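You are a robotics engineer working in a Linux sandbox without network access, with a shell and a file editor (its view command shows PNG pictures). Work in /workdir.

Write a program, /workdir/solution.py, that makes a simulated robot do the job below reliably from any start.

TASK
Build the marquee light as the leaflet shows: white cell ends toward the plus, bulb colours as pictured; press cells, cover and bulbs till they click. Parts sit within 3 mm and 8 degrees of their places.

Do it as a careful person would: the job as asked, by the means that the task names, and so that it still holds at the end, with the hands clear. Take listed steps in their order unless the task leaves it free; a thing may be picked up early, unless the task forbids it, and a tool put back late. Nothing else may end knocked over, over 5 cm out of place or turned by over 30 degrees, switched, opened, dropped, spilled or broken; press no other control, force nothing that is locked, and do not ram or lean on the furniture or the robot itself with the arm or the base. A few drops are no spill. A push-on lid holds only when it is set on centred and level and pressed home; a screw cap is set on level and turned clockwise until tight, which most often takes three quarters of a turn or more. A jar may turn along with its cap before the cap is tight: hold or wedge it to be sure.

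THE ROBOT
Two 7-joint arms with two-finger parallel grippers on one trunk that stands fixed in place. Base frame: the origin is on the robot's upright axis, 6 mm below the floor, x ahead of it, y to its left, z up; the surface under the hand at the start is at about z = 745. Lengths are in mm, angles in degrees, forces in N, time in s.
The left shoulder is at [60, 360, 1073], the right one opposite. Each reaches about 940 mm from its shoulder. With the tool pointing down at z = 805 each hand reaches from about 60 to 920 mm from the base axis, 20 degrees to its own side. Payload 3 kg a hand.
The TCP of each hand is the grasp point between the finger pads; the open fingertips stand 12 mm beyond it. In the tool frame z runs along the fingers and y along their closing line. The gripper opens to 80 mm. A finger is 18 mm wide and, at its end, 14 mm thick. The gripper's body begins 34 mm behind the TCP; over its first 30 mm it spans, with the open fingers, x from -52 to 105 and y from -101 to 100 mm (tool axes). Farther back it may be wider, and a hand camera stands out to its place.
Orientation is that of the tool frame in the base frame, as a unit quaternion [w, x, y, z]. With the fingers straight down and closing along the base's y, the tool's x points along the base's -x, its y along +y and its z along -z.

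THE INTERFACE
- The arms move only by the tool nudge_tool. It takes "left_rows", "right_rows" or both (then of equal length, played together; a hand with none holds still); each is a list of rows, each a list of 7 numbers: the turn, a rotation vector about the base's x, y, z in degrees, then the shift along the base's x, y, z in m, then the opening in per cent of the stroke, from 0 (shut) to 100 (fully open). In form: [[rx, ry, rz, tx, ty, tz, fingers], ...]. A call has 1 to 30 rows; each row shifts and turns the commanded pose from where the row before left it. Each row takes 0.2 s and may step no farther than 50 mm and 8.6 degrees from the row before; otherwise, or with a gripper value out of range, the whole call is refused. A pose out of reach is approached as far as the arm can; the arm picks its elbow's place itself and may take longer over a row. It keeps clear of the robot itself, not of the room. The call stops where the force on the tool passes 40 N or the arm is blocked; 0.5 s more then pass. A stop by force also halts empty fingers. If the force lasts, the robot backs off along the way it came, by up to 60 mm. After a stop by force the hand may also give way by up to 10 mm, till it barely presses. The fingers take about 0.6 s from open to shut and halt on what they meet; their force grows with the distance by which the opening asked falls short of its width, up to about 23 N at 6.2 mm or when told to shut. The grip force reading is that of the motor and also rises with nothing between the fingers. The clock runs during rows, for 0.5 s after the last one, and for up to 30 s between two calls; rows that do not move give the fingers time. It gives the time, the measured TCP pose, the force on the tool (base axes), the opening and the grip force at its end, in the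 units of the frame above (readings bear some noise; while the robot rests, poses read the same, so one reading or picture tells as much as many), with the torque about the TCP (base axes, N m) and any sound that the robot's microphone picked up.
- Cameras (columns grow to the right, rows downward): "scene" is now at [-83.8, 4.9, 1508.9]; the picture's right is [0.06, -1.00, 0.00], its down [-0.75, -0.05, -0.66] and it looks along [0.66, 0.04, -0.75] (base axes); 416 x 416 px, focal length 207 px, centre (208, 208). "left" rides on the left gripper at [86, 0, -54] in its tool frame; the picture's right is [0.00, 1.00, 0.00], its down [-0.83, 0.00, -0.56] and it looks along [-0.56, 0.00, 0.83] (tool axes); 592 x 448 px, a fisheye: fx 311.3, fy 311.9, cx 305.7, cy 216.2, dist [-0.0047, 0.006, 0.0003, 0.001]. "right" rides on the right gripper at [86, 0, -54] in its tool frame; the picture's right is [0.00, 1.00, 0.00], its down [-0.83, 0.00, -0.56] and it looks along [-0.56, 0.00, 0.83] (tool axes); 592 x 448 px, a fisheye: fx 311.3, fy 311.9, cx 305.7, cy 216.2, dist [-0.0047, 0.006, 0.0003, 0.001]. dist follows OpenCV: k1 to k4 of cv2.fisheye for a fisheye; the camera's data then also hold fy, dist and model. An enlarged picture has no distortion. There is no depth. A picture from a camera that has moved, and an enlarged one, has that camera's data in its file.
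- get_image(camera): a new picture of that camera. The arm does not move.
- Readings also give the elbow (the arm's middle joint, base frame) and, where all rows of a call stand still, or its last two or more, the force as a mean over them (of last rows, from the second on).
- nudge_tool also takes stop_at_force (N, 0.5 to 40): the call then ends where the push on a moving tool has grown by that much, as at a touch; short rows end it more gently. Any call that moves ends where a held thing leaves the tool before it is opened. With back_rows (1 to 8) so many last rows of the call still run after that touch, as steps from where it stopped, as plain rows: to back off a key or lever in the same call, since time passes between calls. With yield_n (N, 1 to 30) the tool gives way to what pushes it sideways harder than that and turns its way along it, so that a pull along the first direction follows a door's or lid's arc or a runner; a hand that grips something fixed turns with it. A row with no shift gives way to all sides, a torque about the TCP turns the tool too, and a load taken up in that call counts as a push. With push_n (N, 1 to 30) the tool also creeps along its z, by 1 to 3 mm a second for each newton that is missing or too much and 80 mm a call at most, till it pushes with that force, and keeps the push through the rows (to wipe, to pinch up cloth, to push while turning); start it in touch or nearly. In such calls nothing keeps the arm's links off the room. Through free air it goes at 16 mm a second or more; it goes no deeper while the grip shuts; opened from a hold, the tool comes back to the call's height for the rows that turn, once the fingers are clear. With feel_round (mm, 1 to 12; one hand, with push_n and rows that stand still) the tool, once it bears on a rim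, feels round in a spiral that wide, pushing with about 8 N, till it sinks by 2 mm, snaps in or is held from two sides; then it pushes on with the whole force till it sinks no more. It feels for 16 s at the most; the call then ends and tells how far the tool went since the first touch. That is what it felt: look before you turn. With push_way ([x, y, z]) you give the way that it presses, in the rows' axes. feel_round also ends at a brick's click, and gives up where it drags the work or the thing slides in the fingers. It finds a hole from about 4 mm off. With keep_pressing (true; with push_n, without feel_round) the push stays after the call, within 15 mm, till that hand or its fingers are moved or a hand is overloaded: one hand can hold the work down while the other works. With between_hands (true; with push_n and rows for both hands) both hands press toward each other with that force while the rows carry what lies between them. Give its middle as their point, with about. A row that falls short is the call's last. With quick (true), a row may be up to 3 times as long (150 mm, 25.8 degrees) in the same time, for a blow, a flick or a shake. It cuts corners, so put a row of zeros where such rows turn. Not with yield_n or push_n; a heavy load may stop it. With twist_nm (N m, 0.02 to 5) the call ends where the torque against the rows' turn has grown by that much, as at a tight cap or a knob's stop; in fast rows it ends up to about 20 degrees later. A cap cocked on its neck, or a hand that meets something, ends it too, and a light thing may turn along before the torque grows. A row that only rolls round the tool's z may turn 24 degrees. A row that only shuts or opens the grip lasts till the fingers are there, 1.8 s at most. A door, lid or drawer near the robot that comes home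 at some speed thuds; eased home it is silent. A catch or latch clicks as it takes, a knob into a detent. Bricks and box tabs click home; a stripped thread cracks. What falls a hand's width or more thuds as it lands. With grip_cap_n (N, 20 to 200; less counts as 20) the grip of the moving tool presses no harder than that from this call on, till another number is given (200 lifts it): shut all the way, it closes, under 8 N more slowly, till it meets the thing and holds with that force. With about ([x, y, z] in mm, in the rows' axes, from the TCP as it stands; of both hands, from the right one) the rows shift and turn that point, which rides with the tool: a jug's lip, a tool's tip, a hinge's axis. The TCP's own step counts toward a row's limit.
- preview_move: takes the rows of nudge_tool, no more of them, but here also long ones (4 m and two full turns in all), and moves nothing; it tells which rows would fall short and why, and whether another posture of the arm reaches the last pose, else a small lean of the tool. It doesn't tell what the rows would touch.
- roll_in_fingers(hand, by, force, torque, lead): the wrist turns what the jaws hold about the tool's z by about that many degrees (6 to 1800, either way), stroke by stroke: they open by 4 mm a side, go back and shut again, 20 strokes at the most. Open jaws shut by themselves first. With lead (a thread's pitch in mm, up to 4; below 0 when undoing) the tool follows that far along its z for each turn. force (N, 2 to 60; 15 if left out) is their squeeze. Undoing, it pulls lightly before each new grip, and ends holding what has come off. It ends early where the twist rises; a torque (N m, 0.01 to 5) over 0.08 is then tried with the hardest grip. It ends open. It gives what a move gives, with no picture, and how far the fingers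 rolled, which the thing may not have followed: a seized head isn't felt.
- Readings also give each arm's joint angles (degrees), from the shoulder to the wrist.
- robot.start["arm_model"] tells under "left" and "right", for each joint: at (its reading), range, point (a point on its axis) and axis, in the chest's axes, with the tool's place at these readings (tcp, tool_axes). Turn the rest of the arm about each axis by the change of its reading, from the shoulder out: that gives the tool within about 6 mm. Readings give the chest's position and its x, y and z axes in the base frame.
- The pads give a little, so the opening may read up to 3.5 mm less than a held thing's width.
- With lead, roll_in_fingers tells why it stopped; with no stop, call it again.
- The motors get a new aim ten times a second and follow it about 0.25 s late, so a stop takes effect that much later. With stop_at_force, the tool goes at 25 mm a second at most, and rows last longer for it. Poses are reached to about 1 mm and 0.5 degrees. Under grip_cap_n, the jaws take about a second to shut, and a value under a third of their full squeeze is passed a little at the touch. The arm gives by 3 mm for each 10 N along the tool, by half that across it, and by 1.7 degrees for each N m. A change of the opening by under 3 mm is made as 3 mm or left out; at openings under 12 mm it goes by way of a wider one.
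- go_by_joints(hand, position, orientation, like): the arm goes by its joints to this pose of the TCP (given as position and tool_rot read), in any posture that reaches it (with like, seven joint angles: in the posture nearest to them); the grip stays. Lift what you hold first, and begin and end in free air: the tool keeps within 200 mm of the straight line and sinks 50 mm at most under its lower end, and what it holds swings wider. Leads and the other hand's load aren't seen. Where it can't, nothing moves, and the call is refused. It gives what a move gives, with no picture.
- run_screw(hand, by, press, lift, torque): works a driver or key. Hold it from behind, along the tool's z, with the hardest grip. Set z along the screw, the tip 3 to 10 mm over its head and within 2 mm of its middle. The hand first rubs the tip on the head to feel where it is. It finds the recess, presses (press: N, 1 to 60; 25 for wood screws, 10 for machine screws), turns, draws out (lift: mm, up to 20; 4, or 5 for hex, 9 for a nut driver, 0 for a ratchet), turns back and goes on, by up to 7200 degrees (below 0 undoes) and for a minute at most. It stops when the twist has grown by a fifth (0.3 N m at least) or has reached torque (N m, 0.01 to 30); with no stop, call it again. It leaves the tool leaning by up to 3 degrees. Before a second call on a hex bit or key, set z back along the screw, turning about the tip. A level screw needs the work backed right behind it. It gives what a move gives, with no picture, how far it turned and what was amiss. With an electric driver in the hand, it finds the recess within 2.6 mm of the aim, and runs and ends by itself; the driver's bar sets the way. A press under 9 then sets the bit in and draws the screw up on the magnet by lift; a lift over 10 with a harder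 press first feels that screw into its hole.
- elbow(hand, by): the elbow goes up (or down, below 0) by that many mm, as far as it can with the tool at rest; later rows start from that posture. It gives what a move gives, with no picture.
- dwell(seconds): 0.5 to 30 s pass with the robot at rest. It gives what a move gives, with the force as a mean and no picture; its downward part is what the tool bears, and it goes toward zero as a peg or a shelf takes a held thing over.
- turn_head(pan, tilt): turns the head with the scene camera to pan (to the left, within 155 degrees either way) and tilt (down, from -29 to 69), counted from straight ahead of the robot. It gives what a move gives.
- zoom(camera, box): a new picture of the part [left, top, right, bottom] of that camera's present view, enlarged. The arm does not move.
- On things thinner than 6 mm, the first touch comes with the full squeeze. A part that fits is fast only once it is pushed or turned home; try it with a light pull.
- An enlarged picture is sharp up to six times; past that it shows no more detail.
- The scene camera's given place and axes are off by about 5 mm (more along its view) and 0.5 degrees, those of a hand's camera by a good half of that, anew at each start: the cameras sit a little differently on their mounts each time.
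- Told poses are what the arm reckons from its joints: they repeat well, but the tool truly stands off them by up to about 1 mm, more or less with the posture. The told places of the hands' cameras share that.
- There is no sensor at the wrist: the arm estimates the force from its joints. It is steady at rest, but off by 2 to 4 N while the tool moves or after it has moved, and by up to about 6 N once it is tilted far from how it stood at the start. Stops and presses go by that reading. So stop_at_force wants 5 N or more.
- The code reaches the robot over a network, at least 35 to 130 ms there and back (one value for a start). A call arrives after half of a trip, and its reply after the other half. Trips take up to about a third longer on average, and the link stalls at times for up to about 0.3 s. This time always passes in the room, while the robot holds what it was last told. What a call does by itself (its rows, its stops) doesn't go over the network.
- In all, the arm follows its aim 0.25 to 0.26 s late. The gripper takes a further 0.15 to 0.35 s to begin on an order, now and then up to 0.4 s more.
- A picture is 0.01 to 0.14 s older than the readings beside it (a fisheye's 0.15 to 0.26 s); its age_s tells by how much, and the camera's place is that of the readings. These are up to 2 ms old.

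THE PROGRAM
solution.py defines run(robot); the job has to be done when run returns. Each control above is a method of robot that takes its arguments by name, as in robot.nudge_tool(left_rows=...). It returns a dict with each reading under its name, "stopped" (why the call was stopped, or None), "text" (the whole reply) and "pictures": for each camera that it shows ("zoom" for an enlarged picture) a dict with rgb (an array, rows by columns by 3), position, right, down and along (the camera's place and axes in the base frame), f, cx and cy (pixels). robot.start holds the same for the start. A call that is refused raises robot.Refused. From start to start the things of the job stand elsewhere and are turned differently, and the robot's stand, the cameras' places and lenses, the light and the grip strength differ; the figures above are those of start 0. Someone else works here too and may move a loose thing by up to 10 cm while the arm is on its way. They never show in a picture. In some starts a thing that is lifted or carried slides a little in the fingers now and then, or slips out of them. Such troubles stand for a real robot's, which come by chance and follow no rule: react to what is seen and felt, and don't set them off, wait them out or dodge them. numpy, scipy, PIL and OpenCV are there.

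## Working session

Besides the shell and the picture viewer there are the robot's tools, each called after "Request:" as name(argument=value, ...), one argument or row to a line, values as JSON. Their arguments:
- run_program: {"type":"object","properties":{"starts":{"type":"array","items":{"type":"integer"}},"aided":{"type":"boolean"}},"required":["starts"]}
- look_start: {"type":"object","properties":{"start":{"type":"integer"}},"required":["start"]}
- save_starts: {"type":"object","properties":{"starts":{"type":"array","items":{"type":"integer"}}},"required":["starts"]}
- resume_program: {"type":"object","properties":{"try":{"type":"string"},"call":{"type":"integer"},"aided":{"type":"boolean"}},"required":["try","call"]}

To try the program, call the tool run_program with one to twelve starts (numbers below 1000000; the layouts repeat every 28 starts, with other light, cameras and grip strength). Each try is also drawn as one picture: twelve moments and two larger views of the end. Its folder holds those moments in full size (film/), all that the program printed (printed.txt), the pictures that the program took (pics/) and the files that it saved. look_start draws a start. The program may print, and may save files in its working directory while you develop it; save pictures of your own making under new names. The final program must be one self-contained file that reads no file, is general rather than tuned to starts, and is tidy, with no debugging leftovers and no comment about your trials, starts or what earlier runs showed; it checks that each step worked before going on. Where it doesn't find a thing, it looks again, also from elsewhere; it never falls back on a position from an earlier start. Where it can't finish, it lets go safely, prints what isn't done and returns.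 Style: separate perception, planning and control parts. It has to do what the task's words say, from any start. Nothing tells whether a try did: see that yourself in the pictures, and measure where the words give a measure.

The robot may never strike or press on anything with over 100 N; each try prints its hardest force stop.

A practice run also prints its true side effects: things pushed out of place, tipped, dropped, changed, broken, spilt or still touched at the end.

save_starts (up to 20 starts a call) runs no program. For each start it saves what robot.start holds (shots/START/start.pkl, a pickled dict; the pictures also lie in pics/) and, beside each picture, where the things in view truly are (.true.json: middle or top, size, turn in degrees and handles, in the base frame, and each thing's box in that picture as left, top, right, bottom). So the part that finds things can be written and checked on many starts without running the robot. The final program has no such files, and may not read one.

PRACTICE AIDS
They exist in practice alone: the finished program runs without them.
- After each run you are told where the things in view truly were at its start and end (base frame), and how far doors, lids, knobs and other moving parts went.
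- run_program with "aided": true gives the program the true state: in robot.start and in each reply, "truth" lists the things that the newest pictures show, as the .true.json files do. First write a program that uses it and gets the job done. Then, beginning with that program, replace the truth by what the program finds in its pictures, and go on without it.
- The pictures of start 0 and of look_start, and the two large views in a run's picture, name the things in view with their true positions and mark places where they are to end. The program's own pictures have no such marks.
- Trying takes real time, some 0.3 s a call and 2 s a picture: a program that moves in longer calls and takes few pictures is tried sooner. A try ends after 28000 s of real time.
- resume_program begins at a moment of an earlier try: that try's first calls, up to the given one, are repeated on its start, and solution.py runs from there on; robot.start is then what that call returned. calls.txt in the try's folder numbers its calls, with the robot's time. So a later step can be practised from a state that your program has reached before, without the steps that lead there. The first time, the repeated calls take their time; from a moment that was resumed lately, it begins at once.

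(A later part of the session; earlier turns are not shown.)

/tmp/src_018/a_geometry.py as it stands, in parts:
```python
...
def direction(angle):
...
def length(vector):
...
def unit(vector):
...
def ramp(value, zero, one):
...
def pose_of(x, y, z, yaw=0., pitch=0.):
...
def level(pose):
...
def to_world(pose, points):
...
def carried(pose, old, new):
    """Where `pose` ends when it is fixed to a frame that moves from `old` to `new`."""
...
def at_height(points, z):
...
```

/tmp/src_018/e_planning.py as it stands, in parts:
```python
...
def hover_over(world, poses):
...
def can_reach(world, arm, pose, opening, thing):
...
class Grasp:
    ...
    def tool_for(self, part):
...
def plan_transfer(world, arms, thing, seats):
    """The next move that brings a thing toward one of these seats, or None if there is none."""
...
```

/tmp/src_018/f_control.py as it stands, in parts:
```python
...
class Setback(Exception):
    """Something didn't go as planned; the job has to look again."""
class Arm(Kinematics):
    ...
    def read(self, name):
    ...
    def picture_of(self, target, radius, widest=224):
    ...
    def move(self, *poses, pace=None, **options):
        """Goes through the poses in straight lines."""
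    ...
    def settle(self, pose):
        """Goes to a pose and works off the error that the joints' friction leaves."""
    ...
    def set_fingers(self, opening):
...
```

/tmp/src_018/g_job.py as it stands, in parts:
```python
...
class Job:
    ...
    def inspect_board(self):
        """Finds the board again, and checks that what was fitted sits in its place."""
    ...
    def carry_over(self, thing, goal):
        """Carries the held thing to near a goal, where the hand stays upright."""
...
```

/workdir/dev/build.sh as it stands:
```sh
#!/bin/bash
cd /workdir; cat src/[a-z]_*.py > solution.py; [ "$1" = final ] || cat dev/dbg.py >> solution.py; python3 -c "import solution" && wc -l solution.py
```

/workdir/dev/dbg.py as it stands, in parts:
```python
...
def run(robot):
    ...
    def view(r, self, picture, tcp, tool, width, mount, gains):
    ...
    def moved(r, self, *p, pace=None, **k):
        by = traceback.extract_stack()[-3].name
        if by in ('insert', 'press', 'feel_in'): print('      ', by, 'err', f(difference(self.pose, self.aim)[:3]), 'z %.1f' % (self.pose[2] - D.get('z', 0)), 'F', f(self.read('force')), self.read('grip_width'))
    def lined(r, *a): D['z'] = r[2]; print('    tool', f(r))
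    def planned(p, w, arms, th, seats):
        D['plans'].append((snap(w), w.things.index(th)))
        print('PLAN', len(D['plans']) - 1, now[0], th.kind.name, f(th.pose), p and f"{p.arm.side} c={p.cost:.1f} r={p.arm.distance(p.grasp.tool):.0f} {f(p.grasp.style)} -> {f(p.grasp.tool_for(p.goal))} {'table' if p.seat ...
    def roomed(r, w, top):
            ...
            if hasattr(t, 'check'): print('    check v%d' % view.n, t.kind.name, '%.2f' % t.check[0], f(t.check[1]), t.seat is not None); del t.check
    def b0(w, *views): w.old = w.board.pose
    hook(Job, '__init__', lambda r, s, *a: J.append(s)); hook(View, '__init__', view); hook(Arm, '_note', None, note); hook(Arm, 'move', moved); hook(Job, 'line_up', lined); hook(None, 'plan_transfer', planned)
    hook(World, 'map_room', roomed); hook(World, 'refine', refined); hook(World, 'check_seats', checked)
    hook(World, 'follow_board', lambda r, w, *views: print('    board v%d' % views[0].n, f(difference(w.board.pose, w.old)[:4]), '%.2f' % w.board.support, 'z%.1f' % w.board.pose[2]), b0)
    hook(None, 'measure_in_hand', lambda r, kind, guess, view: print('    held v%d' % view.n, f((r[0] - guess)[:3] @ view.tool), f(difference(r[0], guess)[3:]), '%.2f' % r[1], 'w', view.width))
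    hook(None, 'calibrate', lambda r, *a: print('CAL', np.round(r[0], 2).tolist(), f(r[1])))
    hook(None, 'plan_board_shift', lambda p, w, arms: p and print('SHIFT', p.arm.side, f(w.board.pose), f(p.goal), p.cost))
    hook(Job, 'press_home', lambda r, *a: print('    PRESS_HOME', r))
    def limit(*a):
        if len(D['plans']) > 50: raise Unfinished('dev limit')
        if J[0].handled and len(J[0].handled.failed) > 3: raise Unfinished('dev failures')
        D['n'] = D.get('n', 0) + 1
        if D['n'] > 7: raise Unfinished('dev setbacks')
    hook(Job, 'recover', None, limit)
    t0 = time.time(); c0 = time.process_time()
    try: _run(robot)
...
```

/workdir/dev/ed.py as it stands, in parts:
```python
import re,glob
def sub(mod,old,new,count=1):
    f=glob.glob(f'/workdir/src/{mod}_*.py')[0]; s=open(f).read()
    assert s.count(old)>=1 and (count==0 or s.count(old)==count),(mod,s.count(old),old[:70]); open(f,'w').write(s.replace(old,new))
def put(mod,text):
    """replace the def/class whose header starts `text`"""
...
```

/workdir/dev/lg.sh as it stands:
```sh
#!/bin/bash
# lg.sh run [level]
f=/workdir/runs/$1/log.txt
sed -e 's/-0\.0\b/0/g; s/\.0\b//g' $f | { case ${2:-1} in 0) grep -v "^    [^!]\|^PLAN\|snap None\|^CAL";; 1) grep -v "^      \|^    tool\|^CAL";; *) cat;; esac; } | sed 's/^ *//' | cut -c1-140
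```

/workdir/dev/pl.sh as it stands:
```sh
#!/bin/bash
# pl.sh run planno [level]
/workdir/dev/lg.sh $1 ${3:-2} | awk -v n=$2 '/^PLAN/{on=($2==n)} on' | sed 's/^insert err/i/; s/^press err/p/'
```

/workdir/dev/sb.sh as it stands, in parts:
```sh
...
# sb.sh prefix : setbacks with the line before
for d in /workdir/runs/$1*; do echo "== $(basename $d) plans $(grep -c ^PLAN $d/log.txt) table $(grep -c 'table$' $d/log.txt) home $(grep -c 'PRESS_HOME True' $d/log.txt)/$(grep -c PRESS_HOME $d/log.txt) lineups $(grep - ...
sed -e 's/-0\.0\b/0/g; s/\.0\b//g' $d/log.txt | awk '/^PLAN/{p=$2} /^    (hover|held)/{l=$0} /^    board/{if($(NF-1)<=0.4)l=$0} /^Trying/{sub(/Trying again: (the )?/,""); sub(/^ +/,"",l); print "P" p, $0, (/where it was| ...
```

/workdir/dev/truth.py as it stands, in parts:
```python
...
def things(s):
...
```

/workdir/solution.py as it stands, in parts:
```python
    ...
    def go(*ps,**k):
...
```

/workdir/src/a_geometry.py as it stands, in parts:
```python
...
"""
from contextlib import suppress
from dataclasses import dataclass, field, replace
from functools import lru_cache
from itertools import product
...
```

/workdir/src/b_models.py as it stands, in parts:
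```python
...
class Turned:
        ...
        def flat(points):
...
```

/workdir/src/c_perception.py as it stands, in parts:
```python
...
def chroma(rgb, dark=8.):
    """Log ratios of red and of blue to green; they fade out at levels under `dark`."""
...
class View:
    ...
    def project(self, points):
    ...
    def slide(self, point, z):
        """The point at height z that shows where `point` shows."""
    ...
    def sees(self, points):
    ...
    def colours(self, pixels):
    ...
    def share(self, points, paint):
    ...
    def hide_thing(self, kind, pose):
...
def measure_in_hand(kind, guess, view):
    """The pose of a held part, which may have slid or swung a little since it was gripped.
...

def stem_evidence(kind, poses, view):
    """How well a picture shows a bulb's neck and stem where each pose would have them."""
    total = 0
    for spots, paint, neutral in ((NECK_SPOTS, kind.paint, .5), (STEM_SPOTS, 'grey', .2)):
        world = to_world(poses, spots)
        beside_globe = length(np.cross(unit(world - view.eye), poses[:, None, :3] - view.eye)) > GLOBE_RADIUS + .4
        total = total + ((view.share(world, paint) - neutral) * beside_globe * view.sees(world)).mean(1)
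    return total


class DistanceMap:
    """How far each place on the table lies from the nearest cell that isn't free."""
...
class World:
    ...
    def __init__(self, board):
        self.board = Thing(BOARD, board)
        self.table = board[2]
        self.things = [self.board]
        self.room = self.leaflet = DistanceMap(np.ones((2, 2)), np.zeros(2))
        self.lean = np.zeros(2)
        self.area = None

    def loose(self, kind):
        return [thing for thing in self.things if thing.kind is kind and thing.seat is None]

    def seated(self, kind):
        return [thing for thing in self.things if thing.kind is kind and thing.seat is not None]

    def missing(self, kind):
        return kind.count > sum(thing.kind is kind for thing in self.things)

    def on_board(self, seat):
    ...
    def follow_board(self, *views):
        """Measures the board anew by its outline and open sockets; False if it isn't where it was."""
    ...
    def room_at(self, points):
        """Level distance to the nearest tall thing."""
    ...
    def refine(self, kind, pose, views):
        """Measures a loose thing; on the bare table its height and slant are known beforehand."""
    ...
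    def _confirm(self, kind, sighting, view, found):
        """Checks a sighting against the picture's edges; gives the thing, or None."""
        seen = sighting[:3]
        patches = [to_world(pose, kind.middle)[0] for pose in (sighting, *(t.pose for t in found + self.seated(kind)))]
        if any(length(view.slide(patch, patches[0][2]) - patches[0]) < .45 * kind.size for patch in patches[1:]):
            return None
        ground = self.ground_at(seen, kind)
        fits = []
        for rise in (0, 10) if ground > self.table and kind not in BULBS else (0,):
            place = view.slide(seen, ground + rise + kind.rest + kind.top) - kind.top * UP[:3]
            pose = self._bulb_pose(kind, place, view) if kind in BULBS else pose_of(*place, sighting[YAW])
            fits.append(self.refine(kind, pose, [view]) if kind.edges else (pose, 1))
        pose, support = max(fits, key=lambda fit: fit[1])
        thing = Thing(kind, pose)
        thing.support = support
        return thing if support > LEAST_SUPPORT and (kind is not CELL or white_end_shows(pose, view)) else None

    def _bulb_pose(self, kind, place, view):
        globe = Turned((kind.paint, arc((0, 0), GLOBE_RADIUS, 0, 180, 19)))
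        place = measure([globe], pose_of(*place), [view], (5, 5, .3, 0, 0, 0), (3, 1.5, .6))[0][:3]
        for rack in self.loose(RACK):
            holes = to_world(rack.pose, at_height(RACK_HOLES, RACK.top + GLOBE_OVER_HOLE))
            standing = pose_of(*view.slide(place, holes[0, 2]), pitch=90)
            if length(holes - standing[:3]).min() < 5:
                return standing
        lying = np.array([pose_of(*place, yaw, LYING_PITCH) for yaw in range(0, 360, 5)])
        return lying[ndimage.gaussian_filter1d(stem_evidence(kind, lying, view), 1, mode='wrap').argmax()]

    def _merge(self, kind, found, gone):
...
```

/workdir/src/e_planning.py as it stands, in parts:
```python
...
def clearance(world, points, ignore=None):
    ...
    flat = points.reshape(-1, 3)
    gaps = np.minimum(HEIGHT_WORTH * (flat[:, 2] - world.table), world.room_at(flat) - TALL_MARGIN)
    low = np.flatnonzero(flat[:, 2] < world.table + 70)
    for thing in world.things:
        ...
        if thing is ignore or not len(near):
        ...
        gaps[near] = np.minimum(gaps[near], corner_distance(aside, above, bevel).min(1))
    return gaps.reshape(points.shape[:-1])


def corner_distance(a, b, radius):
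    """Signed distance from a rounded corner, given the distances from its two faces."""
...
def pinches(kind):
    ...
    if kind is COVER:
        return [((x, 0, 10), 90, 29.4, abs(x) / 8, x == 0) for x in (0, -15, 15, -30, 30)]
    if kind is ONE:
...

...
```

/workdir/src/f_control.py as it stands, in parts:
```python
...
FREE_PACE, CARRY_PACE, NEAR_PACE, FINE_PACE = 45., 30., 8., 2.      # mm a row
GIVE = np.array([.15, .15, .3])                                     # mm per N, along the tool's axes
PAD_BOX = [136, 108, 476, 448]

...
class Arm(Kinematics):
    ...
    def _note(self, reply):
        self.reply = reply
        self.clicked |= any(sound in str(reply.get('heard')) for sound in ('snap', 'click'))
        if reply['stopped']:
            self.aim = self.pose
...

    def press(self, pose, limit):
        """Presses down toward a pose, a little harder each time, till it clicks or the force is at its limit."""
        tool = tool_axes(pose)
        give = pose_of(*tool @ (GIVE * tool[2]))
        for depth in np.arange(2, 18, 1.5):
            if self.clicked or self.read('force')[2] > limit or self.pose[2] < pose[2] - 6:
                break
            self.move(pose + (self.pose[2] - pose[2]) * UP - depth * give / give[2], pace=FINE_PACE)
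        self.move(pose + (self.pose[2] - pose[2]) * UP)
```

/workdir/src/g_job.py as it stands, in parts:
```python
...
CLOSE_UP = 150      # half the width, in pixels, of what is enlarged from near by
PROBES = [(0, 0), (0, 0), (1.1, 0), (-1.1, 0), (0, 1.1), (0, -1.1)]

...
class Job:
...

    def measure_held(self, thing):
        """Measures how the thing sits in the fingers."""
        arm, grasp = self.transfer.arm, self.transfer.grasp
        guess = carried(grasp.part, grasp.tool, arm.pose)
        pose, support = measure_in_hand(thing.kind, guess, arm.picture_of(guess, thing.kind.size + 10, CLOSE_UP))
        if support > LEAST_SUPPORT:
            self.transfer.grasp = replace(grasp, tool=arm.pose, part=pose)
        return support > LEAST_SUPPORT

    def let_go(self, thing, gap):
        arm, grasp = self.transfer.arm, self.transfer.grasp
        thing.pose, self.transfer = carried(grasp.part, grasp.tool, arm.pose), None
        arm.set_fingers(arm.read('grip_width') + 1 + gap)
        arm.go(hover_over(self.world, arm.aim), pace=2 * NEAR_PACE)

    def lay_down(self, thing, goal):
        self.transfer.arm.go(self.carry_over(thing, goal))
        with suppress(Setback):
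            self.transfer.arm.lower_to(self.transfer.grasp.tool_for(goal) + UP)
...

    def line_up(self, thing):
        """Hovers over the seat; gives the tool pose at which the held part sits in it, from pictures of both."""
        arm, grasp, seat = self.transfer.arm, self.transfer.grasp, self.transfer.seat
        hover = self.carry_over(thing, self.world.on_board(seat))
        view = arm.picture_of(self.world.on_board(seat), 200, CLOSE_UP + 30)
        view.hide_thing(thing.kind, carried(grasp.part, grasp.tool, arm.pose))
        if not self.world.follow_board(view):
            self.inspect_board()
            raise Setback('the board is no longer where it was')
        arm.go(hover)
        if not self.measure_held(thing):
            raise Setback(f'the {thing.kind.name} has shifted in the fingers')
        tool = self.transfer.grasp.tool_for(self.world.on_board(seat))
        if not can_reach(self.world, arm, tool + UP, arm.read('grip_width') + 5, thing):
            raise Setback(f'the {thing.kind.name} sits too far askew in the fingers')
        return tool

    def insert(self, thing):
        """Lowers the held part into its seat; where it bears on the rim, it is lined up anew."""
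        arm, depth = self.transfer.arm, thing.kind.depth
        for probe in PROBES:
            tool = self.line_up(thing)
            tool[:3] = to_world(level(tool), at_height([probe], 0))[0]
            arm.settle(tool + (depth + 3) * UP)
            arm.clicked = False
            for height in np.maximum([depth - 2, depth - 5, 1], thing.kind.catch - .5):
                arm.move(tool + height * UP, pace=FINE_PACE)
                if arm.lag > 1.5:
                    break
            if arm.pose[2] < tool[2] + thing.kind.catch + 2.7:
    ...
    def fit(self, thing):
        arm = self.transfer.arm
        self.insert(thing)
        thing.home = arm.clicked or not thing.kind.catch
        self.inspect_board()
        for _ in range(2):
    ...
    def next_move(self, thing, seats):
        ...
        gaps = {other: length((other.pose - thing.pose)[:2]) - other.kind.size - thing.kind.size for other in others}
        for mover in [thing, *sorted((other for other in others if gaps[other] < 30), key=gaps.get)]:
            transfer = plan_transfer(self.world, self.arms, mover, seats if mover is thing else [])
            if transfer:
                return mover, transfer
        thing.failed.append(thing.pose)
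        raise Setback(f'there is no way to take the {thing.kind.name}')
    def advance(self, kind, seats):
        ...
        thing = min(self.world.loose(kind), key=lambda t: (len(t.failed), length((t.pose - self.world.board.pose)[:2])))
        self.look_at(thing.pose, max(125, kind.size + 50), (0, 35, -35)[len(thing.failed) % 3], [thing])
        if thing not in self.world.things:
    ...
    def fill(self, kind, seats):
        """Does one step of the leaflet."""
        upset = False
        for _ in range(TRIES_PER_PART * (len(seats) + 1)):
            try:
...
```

View /workdir/v/a.png

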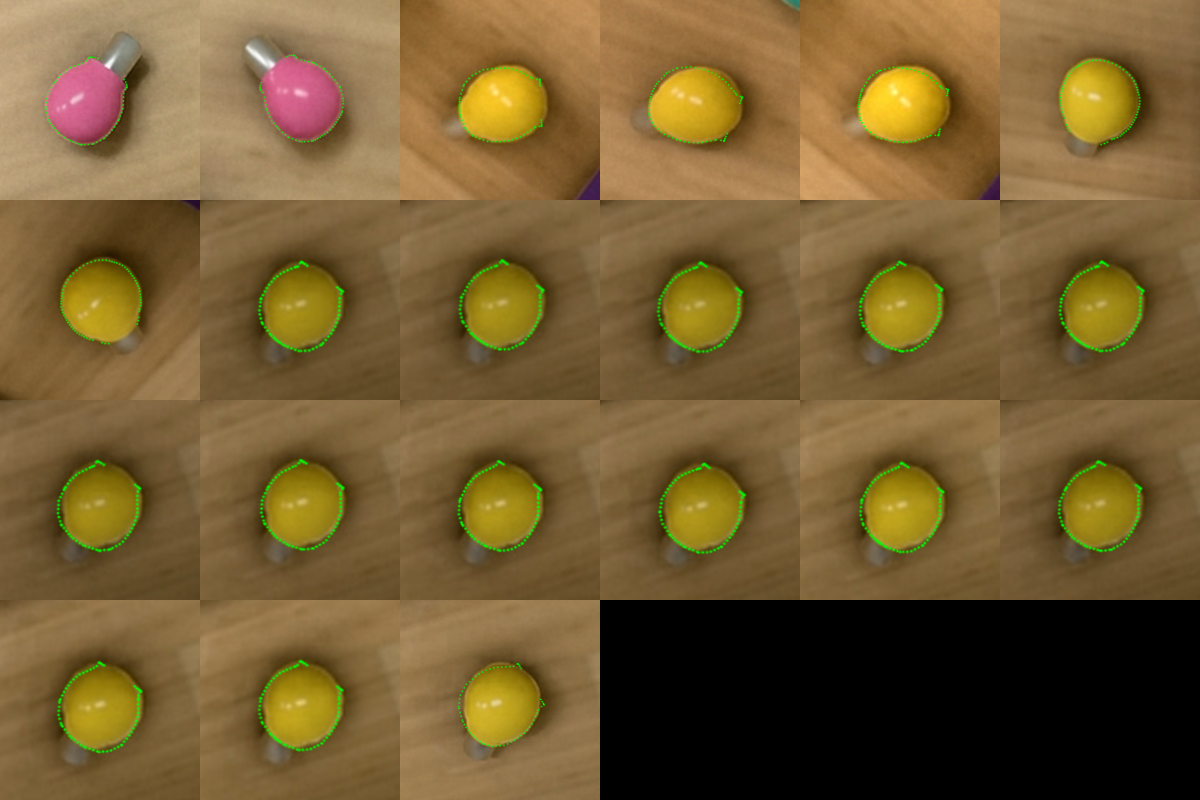

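```bash
cd /workdir/dev && python3 - <<'E'
from ed import *
put('c','''
def stem_evidence(kind, poses, view):
    """How well a picture shows a bulb's neck, and a stem that is less yellow than wood, at each pose."""
    neck, stem = to_world(poses, NECK_SPOTS), to_world(poses, STEM_SPOTS)
    tint = np.hypot(*chroma(view.colours(view.project(stem))))
    total = 0
    for spots, likeness in ((neck, view.share(neck, kind.paint) - .5), (stem, 2 - 2.2 * ramp(tint, 0, np.median(tint)))):
        beside_globe = length(np.cross(unit(spots - view.eye), poses[:, None, :3] - view.eye)) > GLOBE_RADIUS + .4
        total = total + (likeness * beside_globe * view.sees(spots)).mean(1)
    return total
''')
sub('c',"""        fits = []
        for rise in (0, 10) if ground > self.table and kind not in BULBS else (0,):
            place = view.slide(seen, ground + rise + kind.rest + kind.top) - kind.top * UP[:3]
            pose = self._bulb_pose(kind, place, view) if kind in BULBS else pose_of(*place, sighting[YAW])
            fits.append(self.refine(kind, pose, [view]) if kind.edges else (pose, 1))
""","""        fits = []
        for rise in (0, 10) if ground > self.table and kind not in BULBS else (0,):
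            place = view.slide(seen, ground + rise + kind.rest + kind.top) - kind.top * UP[:3]
            for pose in self._bulb_poses(kind, place, view) if kind in BULBS else [pose_of(*place, sighting[YAW])]:
                fits.append(self.refine(kind, pose, [view]) if kind.edges else (pose, 1))
""")
sub('c',"""    def _bulb_pose(self, kind, place, view):
""","""    def _bulb_poses(self, kind, place, view):
        \"\"\"How a bulb at this place may be turned: standing in the rack, or lying in one of two ways.\"\"\"
""")
sub('c',"""                return standing
""","""                return [standing]
""")
sub('c',"""        return lying[ndimage.gaussian_filter1d(stem_evidence(kind, lying, view), 1, mode='wrap').argmax()]
""","""        evidence = ndimage.gaussian_filter1d(stem_evidence(kind, lying, view), 1, mode='wrap')
        peaks = np.flatnonzero(evidence == ndimage.maximum_filter1d(evidence, 15, mode='wrap'))
        return [lying[peak] for peak in peaks[np.argsort(evidence[peaks])[-2:]] if evidence[peak] > evidence.max() - .25]
""")
E
python3 t26.py 018_start{29,30,32,35,40,54}
```

```text
018_start30 64 pink bulb False 51 0.98
018_start32 53 pink bulb False 20 1.00
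203 [0.93 2.7  3.74] 62.0 [0.56 1.74 3.21]
```

```bash
cd /workdir/dev && grep -h '^    !' ../runs/01[89]*/log.txt ../runs/020*/log.txt | sed -E 's/^ +! [0-9.]+ //; s/ (None|[a-z ]+) \[.*//' | sort | uniq -c | sort -rn | head; grep -rh -m2 -i "pop" ../runs/018*/calls.txt | head -3; ./pl.sh 018_start29 8; ./pl.sh 018_start29 0
```

```text
     67 snap
      7 None
      2 None  the held thing left the tool;
      1 pop
      1 None  the force on the tool passed its limit at 40 [567.8 64.0 778.3] [-4.7 -0.7 3.3] 20.6
      1 None  the arm was blocked;
PLAN 8 607.4 pink bulb [709.6 -353.4 755.7 183 16 0] right c=2.9 r=649 [0 0 0 0 -24 2.5 1] -> [613.1 95.1 787.7 -173.7 50 0] [14 86]
hover v62 [-1.7 0.5 0.1 -0.2 0 0] 1.00
board v63 [0.5 0.8 0.7 0.2] 0.68 z745.1
held v64 [0.5 0.1 -1.9] [0 1.5 0.1] 0.94 w 20.7
tool [614.6 95.9 787 -173.5 48.5 -0.1]
i [-0.3 0 -0.4] z 9.6 F [-0.1 2.4 2.3] 20.7
i [0 0.3 0] z 7 F [-0.4 1.8 2.2] 20.7
i [-0.3 0.1 0.4] z 1.9 F [-0.5 -0.7 2.2] 20.7
p [-0.9 0.1 1.9] z 1.8 F [-2.7 -1.6 6.5] 20.7
p [-1.4 0.2 3.4] z 1.7 F [-3.4 -2.5 10.6] 20.7
p [-1.9 0.1 4.9] z 1.6 F [-6.4 -4.1 13.6] 20.7
p [-2.4 0.1 6.4] z 1.5 F [-6.7 -4.3 17.2] 20.7
p [-2.6 0.3 8] z 1.5 F [-8.5 -4.8 19.1] 20.7
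p [-2.8 0.5 9.5] z 1.5 F [-10.9 -7.2 25.8] 20.7
p [0.2 0.4 0.4] z 1.9 F [3.3 2.4 3.3] 20.7
board v65 [-0.5 -0.5 -0.3 -0.2] 0.88 z744.8
check v65 pink bulb 1.00 [0.5 0.1 0.1 0.1 0 0] True
p [0.7 -0.2 1.9] z 24.8 F [-0.1 -1.2 7] 0
p [1 -0.3 3.4] z 24.7 F [-0.2 -1 8.9] 0
p [1.5 -0.4 4.9] z 24.6 F [-1 0.2 12.4] 0
p [1.5 -0.2 6.4] z 24.5 F [-0.9 -0.5 14.2] 0
p [2 -0.6 8] z 24.5 F [-0.6 -1.2 17] 0
! 686.6 snap None [619.9 95.6 810.8] [-2.4 -0.3 18.4] 0
p [1.3 -0.4 8.8] z 23.8 F [-2.4 -0.3 18.4] 0
p [0.5 0.5 0.1] z 23.9 F [0.6 -1.5 2.1] 0
PRESS_HOME True
board v66 [0.1 -0.2 -0.3 0] 0.88 z744.5
PLAN 0 108.7 cell [543.5 -44 751.7 328.9 0 0] left c=9.8 r=630 [0 0 0 0 36 5.5 1] -> [793.5 74.7 777.2 78.3 36 0] [28.9 -90.2]
hover v20 [0.1 0.1 -0.1 -0.1 0 0] 0.95
board v21 [-0.3 0.7 0.8 0.1] 0.98 z745
held v22 [0.9 0.1 -0.3] [-0.2 0.9 -0.3] 0.99 w 12.9
tool [793.5 75.9 777.3 78.6 35.1 0.3]
i [0.1 0.1 -0.2] z 8.8 F [1 -0.6 -2.2] 12.9
i [0.3 0 1.3] z 7.3 F [0 -0.6 0.5] 12.9
i [0.4 -0.1 1.5] z 7 F [-0.4 -0.1 2.5] 12.9
p [0.5 0.4 2] z 7 F [-0.4 -0.1 2.5] 12.9
p [0.9 0.9 2.8] z 6.3 F [-2.1 2 4.1] 12.9
p [1.1 1.2 4.6] z 5.9 F [-4.9 2.8 8.5] 12.9
p [0.8 1.7 5.5] z 4.9 F [-4.3 3.9 8.5] 12.9
! 141 snap None [793.9 76 778.2] [-4.3 4.5 7.6] 12.9
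p [0.9 2.3 4] z 0.9 F [-4.3 4.5 7.6] 12.9
p [0.4 0.2 0] z 0.9 F [1.4 -0.1 0.4] 12.9
board v23 [0.3 -0.1 -0.4 0] 0.98 z744.6grep: ../runs/020*/log.txt: No such file or directory
```

```bash
cd /workdir/dev && python3 - <<'E'
from ed import *
sub('f',"""GIVE = np.array([.15, .15, .3])                                     # mm per N, along the tool's axes
""","""SAG_LENGTH = 1750.      # pushed up, the hand also gives way outward, by its reach over this length
""")
sub('f',"""        self.clicked |= any(sound in str(reply.get('heard')) for sound in ('snap', 'click'))
""","""        for sound in re.findall('snap|click|pop', str(reply.get('heard'))):
            self.clicked = sound != 'pop'
""")
sub('a',"from contextlib import suppress\n","import re\nfrom contextlib import suppress\n")
put('f','''
    def press(self, pose, limit):
        """Presses down toward a pose, a little harder each time, till it clicks or the force is at its limit."""
        give = pose_of(*(pose[:2] - self.shoulder) / SAG_LENGTH, 1)
        with suppress(Setback):
            for depth in np.arange(2, 18, 1.5):
                if self.clicked or self.read('force')[2] > limit or self.pose[2] < pose[2] - 6:
                    break
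                self.move(pose + (self.pose[2] - pose[2]) * UP - depth * give, pace=FINE_PACE)
            self.move(pose + (self.pose[2] - pose[2]) * UP - np.clip(self.lag, 0, 1.5) * give)

    def feel_in(self, pose, rim, catch):
        """Lowers a held part toward a pose; tells whether it sank past the rim, else lifts it off again."""
        self.settle(pose + (rim + 3) * UP)
        self.clicked = False
        for height in np.linspace(rim - 1.5, max(catch - .5, 1), 4):
            self.move(pose + height * UP, pace=FINE_PACE)
            if self.lag > 2.5:
                break
        if self.pose[2] - pose[2] < (rim + catch) / 2 + .2:
            return True
        self.move(pose + (rim + 3) * UP, pace=NEAR_PACE)
        return False
''')
sub('g',"PROBES = [(0, 0), (0, 0), (1.1, 0), (-1.1, 0), (0, 1.1), (0, -1.1)]","PROBES = np.array([(0, 0), *direction(np.array([0, 180, 60, 240, 120, 300])), (2, 0), (-2, 0)])")
put('g','''
    def measure_held(self, thing):
        """The grasp as it is now, from a picture of the thing in the fingers."""
        arm, grasp = self.transfer.arm, self.transfer.grasp
        guess = self.held_pose()
        pose, support = measure_in_hand(thing.kind, guess, arm.picture_of(guess, thing.kind.size + 10, CLOSE_UP))
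        if support < LEAST_SUPPORT:
            raise Setback(f'the {thing.kind.name} has shifted in the fingers')
        return replace(grasp, tool=arm.pose, part=pose)

    def held_pose(self):
        return carried(self.transfer.grasp.part, self.transfer.grasp.tool, self.transfer.arm.pose)

    def picture_of_seat(self, thing):
        view = self.transfer.arm.picture_of(self.world.on_board(self.transfer.seat), 200, CLOSE_UP + 30)
        view.hide_thing(thing.kind, self.held_pose())
        return view
''')
put('g','''
    def let_go(self, thing, gap):
        arm = self.transfer.arm
        thing.pose, self.transfer = self.held_pose(), None
        arm.set_fingers(arm.read('grip_width') + 1 + gap)
        arm.go(hover_over(self.world, arm.aim), pace=2 * NEAR_PACE)
''')
put('g','''
    def line_up(self, thing):
        """Hovers over the seat; gives the tool pose at which the held part sits in it, from pictures of both."""
        arm, seat = self.transfer.arm, self.transfer.seat
        hover = self.carry_over(thing, self.world.on_board(seat))
        from_afar = self.picture_of_seat(thing)
        arm.go(hover)
        if not self.world.follow_board(from_afar, self.picture_of_seat(thing)):
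            self.inspect_board()
            raise Setback('the board is no longer where it was')
        tool = self.measure_held(thing).tool_for(self.world.on_board(seat))
        if not can_reach(self.world, arm, tool + UP, arm.read('grip_width') + 5, thing):
            raise Setback(f'the {thing.kind.name} sits too far askew in the fingers')
        return tool
''')
put('g','''
    def insert(self, thing):
        """Lowers the held part into its seat, trying places round about if it bears on the rim."""
        kind = thing.kind
        for _ in range(2):
            tool = self.line_up(thing)
            for place in to_world(level(tool), at_height(PROBES * (1.9 if kind in BULBS else 1.1), 0)):
                tool[:3] = place
                if self.transfer.arm.feel_in(tool, kind.depth, kind.catch):
                    return tool
        raise Setback(f'the {kind.name} does not go in')
''')
sub('g',"""        arm = self.transfer.arm
        self.insert(thing)
        thing.home = arm.clicked or not thing.kind.catch
""","""        arm, seat = self.transfer.arm, self.transfer.seat
        arm.press(self.insert(thing), 21 if thing.kind.catch else 5)
        self.let_go(thing, RELEASE_GAP)
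        thing.seat, thing.home = seat, arm.clicked or not thing.kind.catch
""")
sub('g',"(0, 35, -35)[len(thing.failed) % 3]","(0, 35, -35)[(len(thing.failed) + self.surveys) % 3]")
sub('g',"""        upset = False
        for _ in range(TRIES""","""        upset, self.surveys = False, 0
        for _ in range(TRIES""")
sub('g',"""        for mover in [thing, *sorted((other for other in others if gaps[other] < 30), key=gaps.get)]:
            transfer = plan_transfer(self.world, self.arms, mover, seats if mover is thing else [])
            if transfer:
                return mover, transfer
""","""        neighbours = sorted((other for other in others if gaps[other] < 30), key=gaps.get)
        for daring, mover in product((0, 2, 4), [thing, *neighbours]):
            transfer = plan_transfer(self.world.with_daring(daring), self.arms, mover, seats if mover is thing else [])
            if transfer:
                return mover, transfer
""")
sub('c',"""        self.area = None

""","""        self.area = None
        self.daring = 0

    def with_daring(self, daring):
        \"\"\"The same world, in which the hand may come that much nearer to things.\"\"\"
        world = copy(self)
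        world.daring = daring
        return world

""")
sub('a',"from contextlib import suppress\n","from contextlib import suppress\nfrom copy import copy\n")
sub('e',"""    gaps = np.minimum(HEIGHT_WORTH * (flat[:, 2] - world.table), world.room_at(flat) - TALL_MARGIN)
""","""    gaps = world.room_at(flat) - TALL_MARGIN
""")
sub('e',"""    return gaps.reshape(points.shape[:-1])


def corner""","""    return np.minimum(gaps + world.daring, HEIGHT_WORTH * (flat[:, 2] - world.table)).reshape(points.shape[:-1])


def corner""")
sub('e',"for x in (0, -15, 15, -30, 30)]","for x in (0, -15, 15, -30, 30, -45, 45)]")
E
sed -i "s/if by in ('insert', 'press', 'feel_in'): print('      ', by,/if by in ('press', 'feel_in'): print('      ', by.replace('feel_in', 'insert'),/" dbg.py
sed -i "s/    hook(Job, 'press_home'/    hook(Arm, 'feel_in', lambda r, a, p, *k: print('    probe', f(p[:2]), r)); hook(Job, 'press_home'/" dbg.py
sed -i "s/{p.arm.side} c={p.cost:.1f}/{p.arm.side} c={p.cost:.1f}{' DARING %d' % w.daring if w.daring else ''}/" dbg.py
sed -i "s/lineups \$(grep -c '^    tool' \$d\/log.txt)/lineups \$(grep -c '^    tool' \$d\/log.txt) missed \$(grep -c 'probe.*False' \$d\/log.txt) daring \$(grep -c DARING \$d\/log.txt)/" sb.sh
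./build.sh
```

```text
1946 solution.py
```

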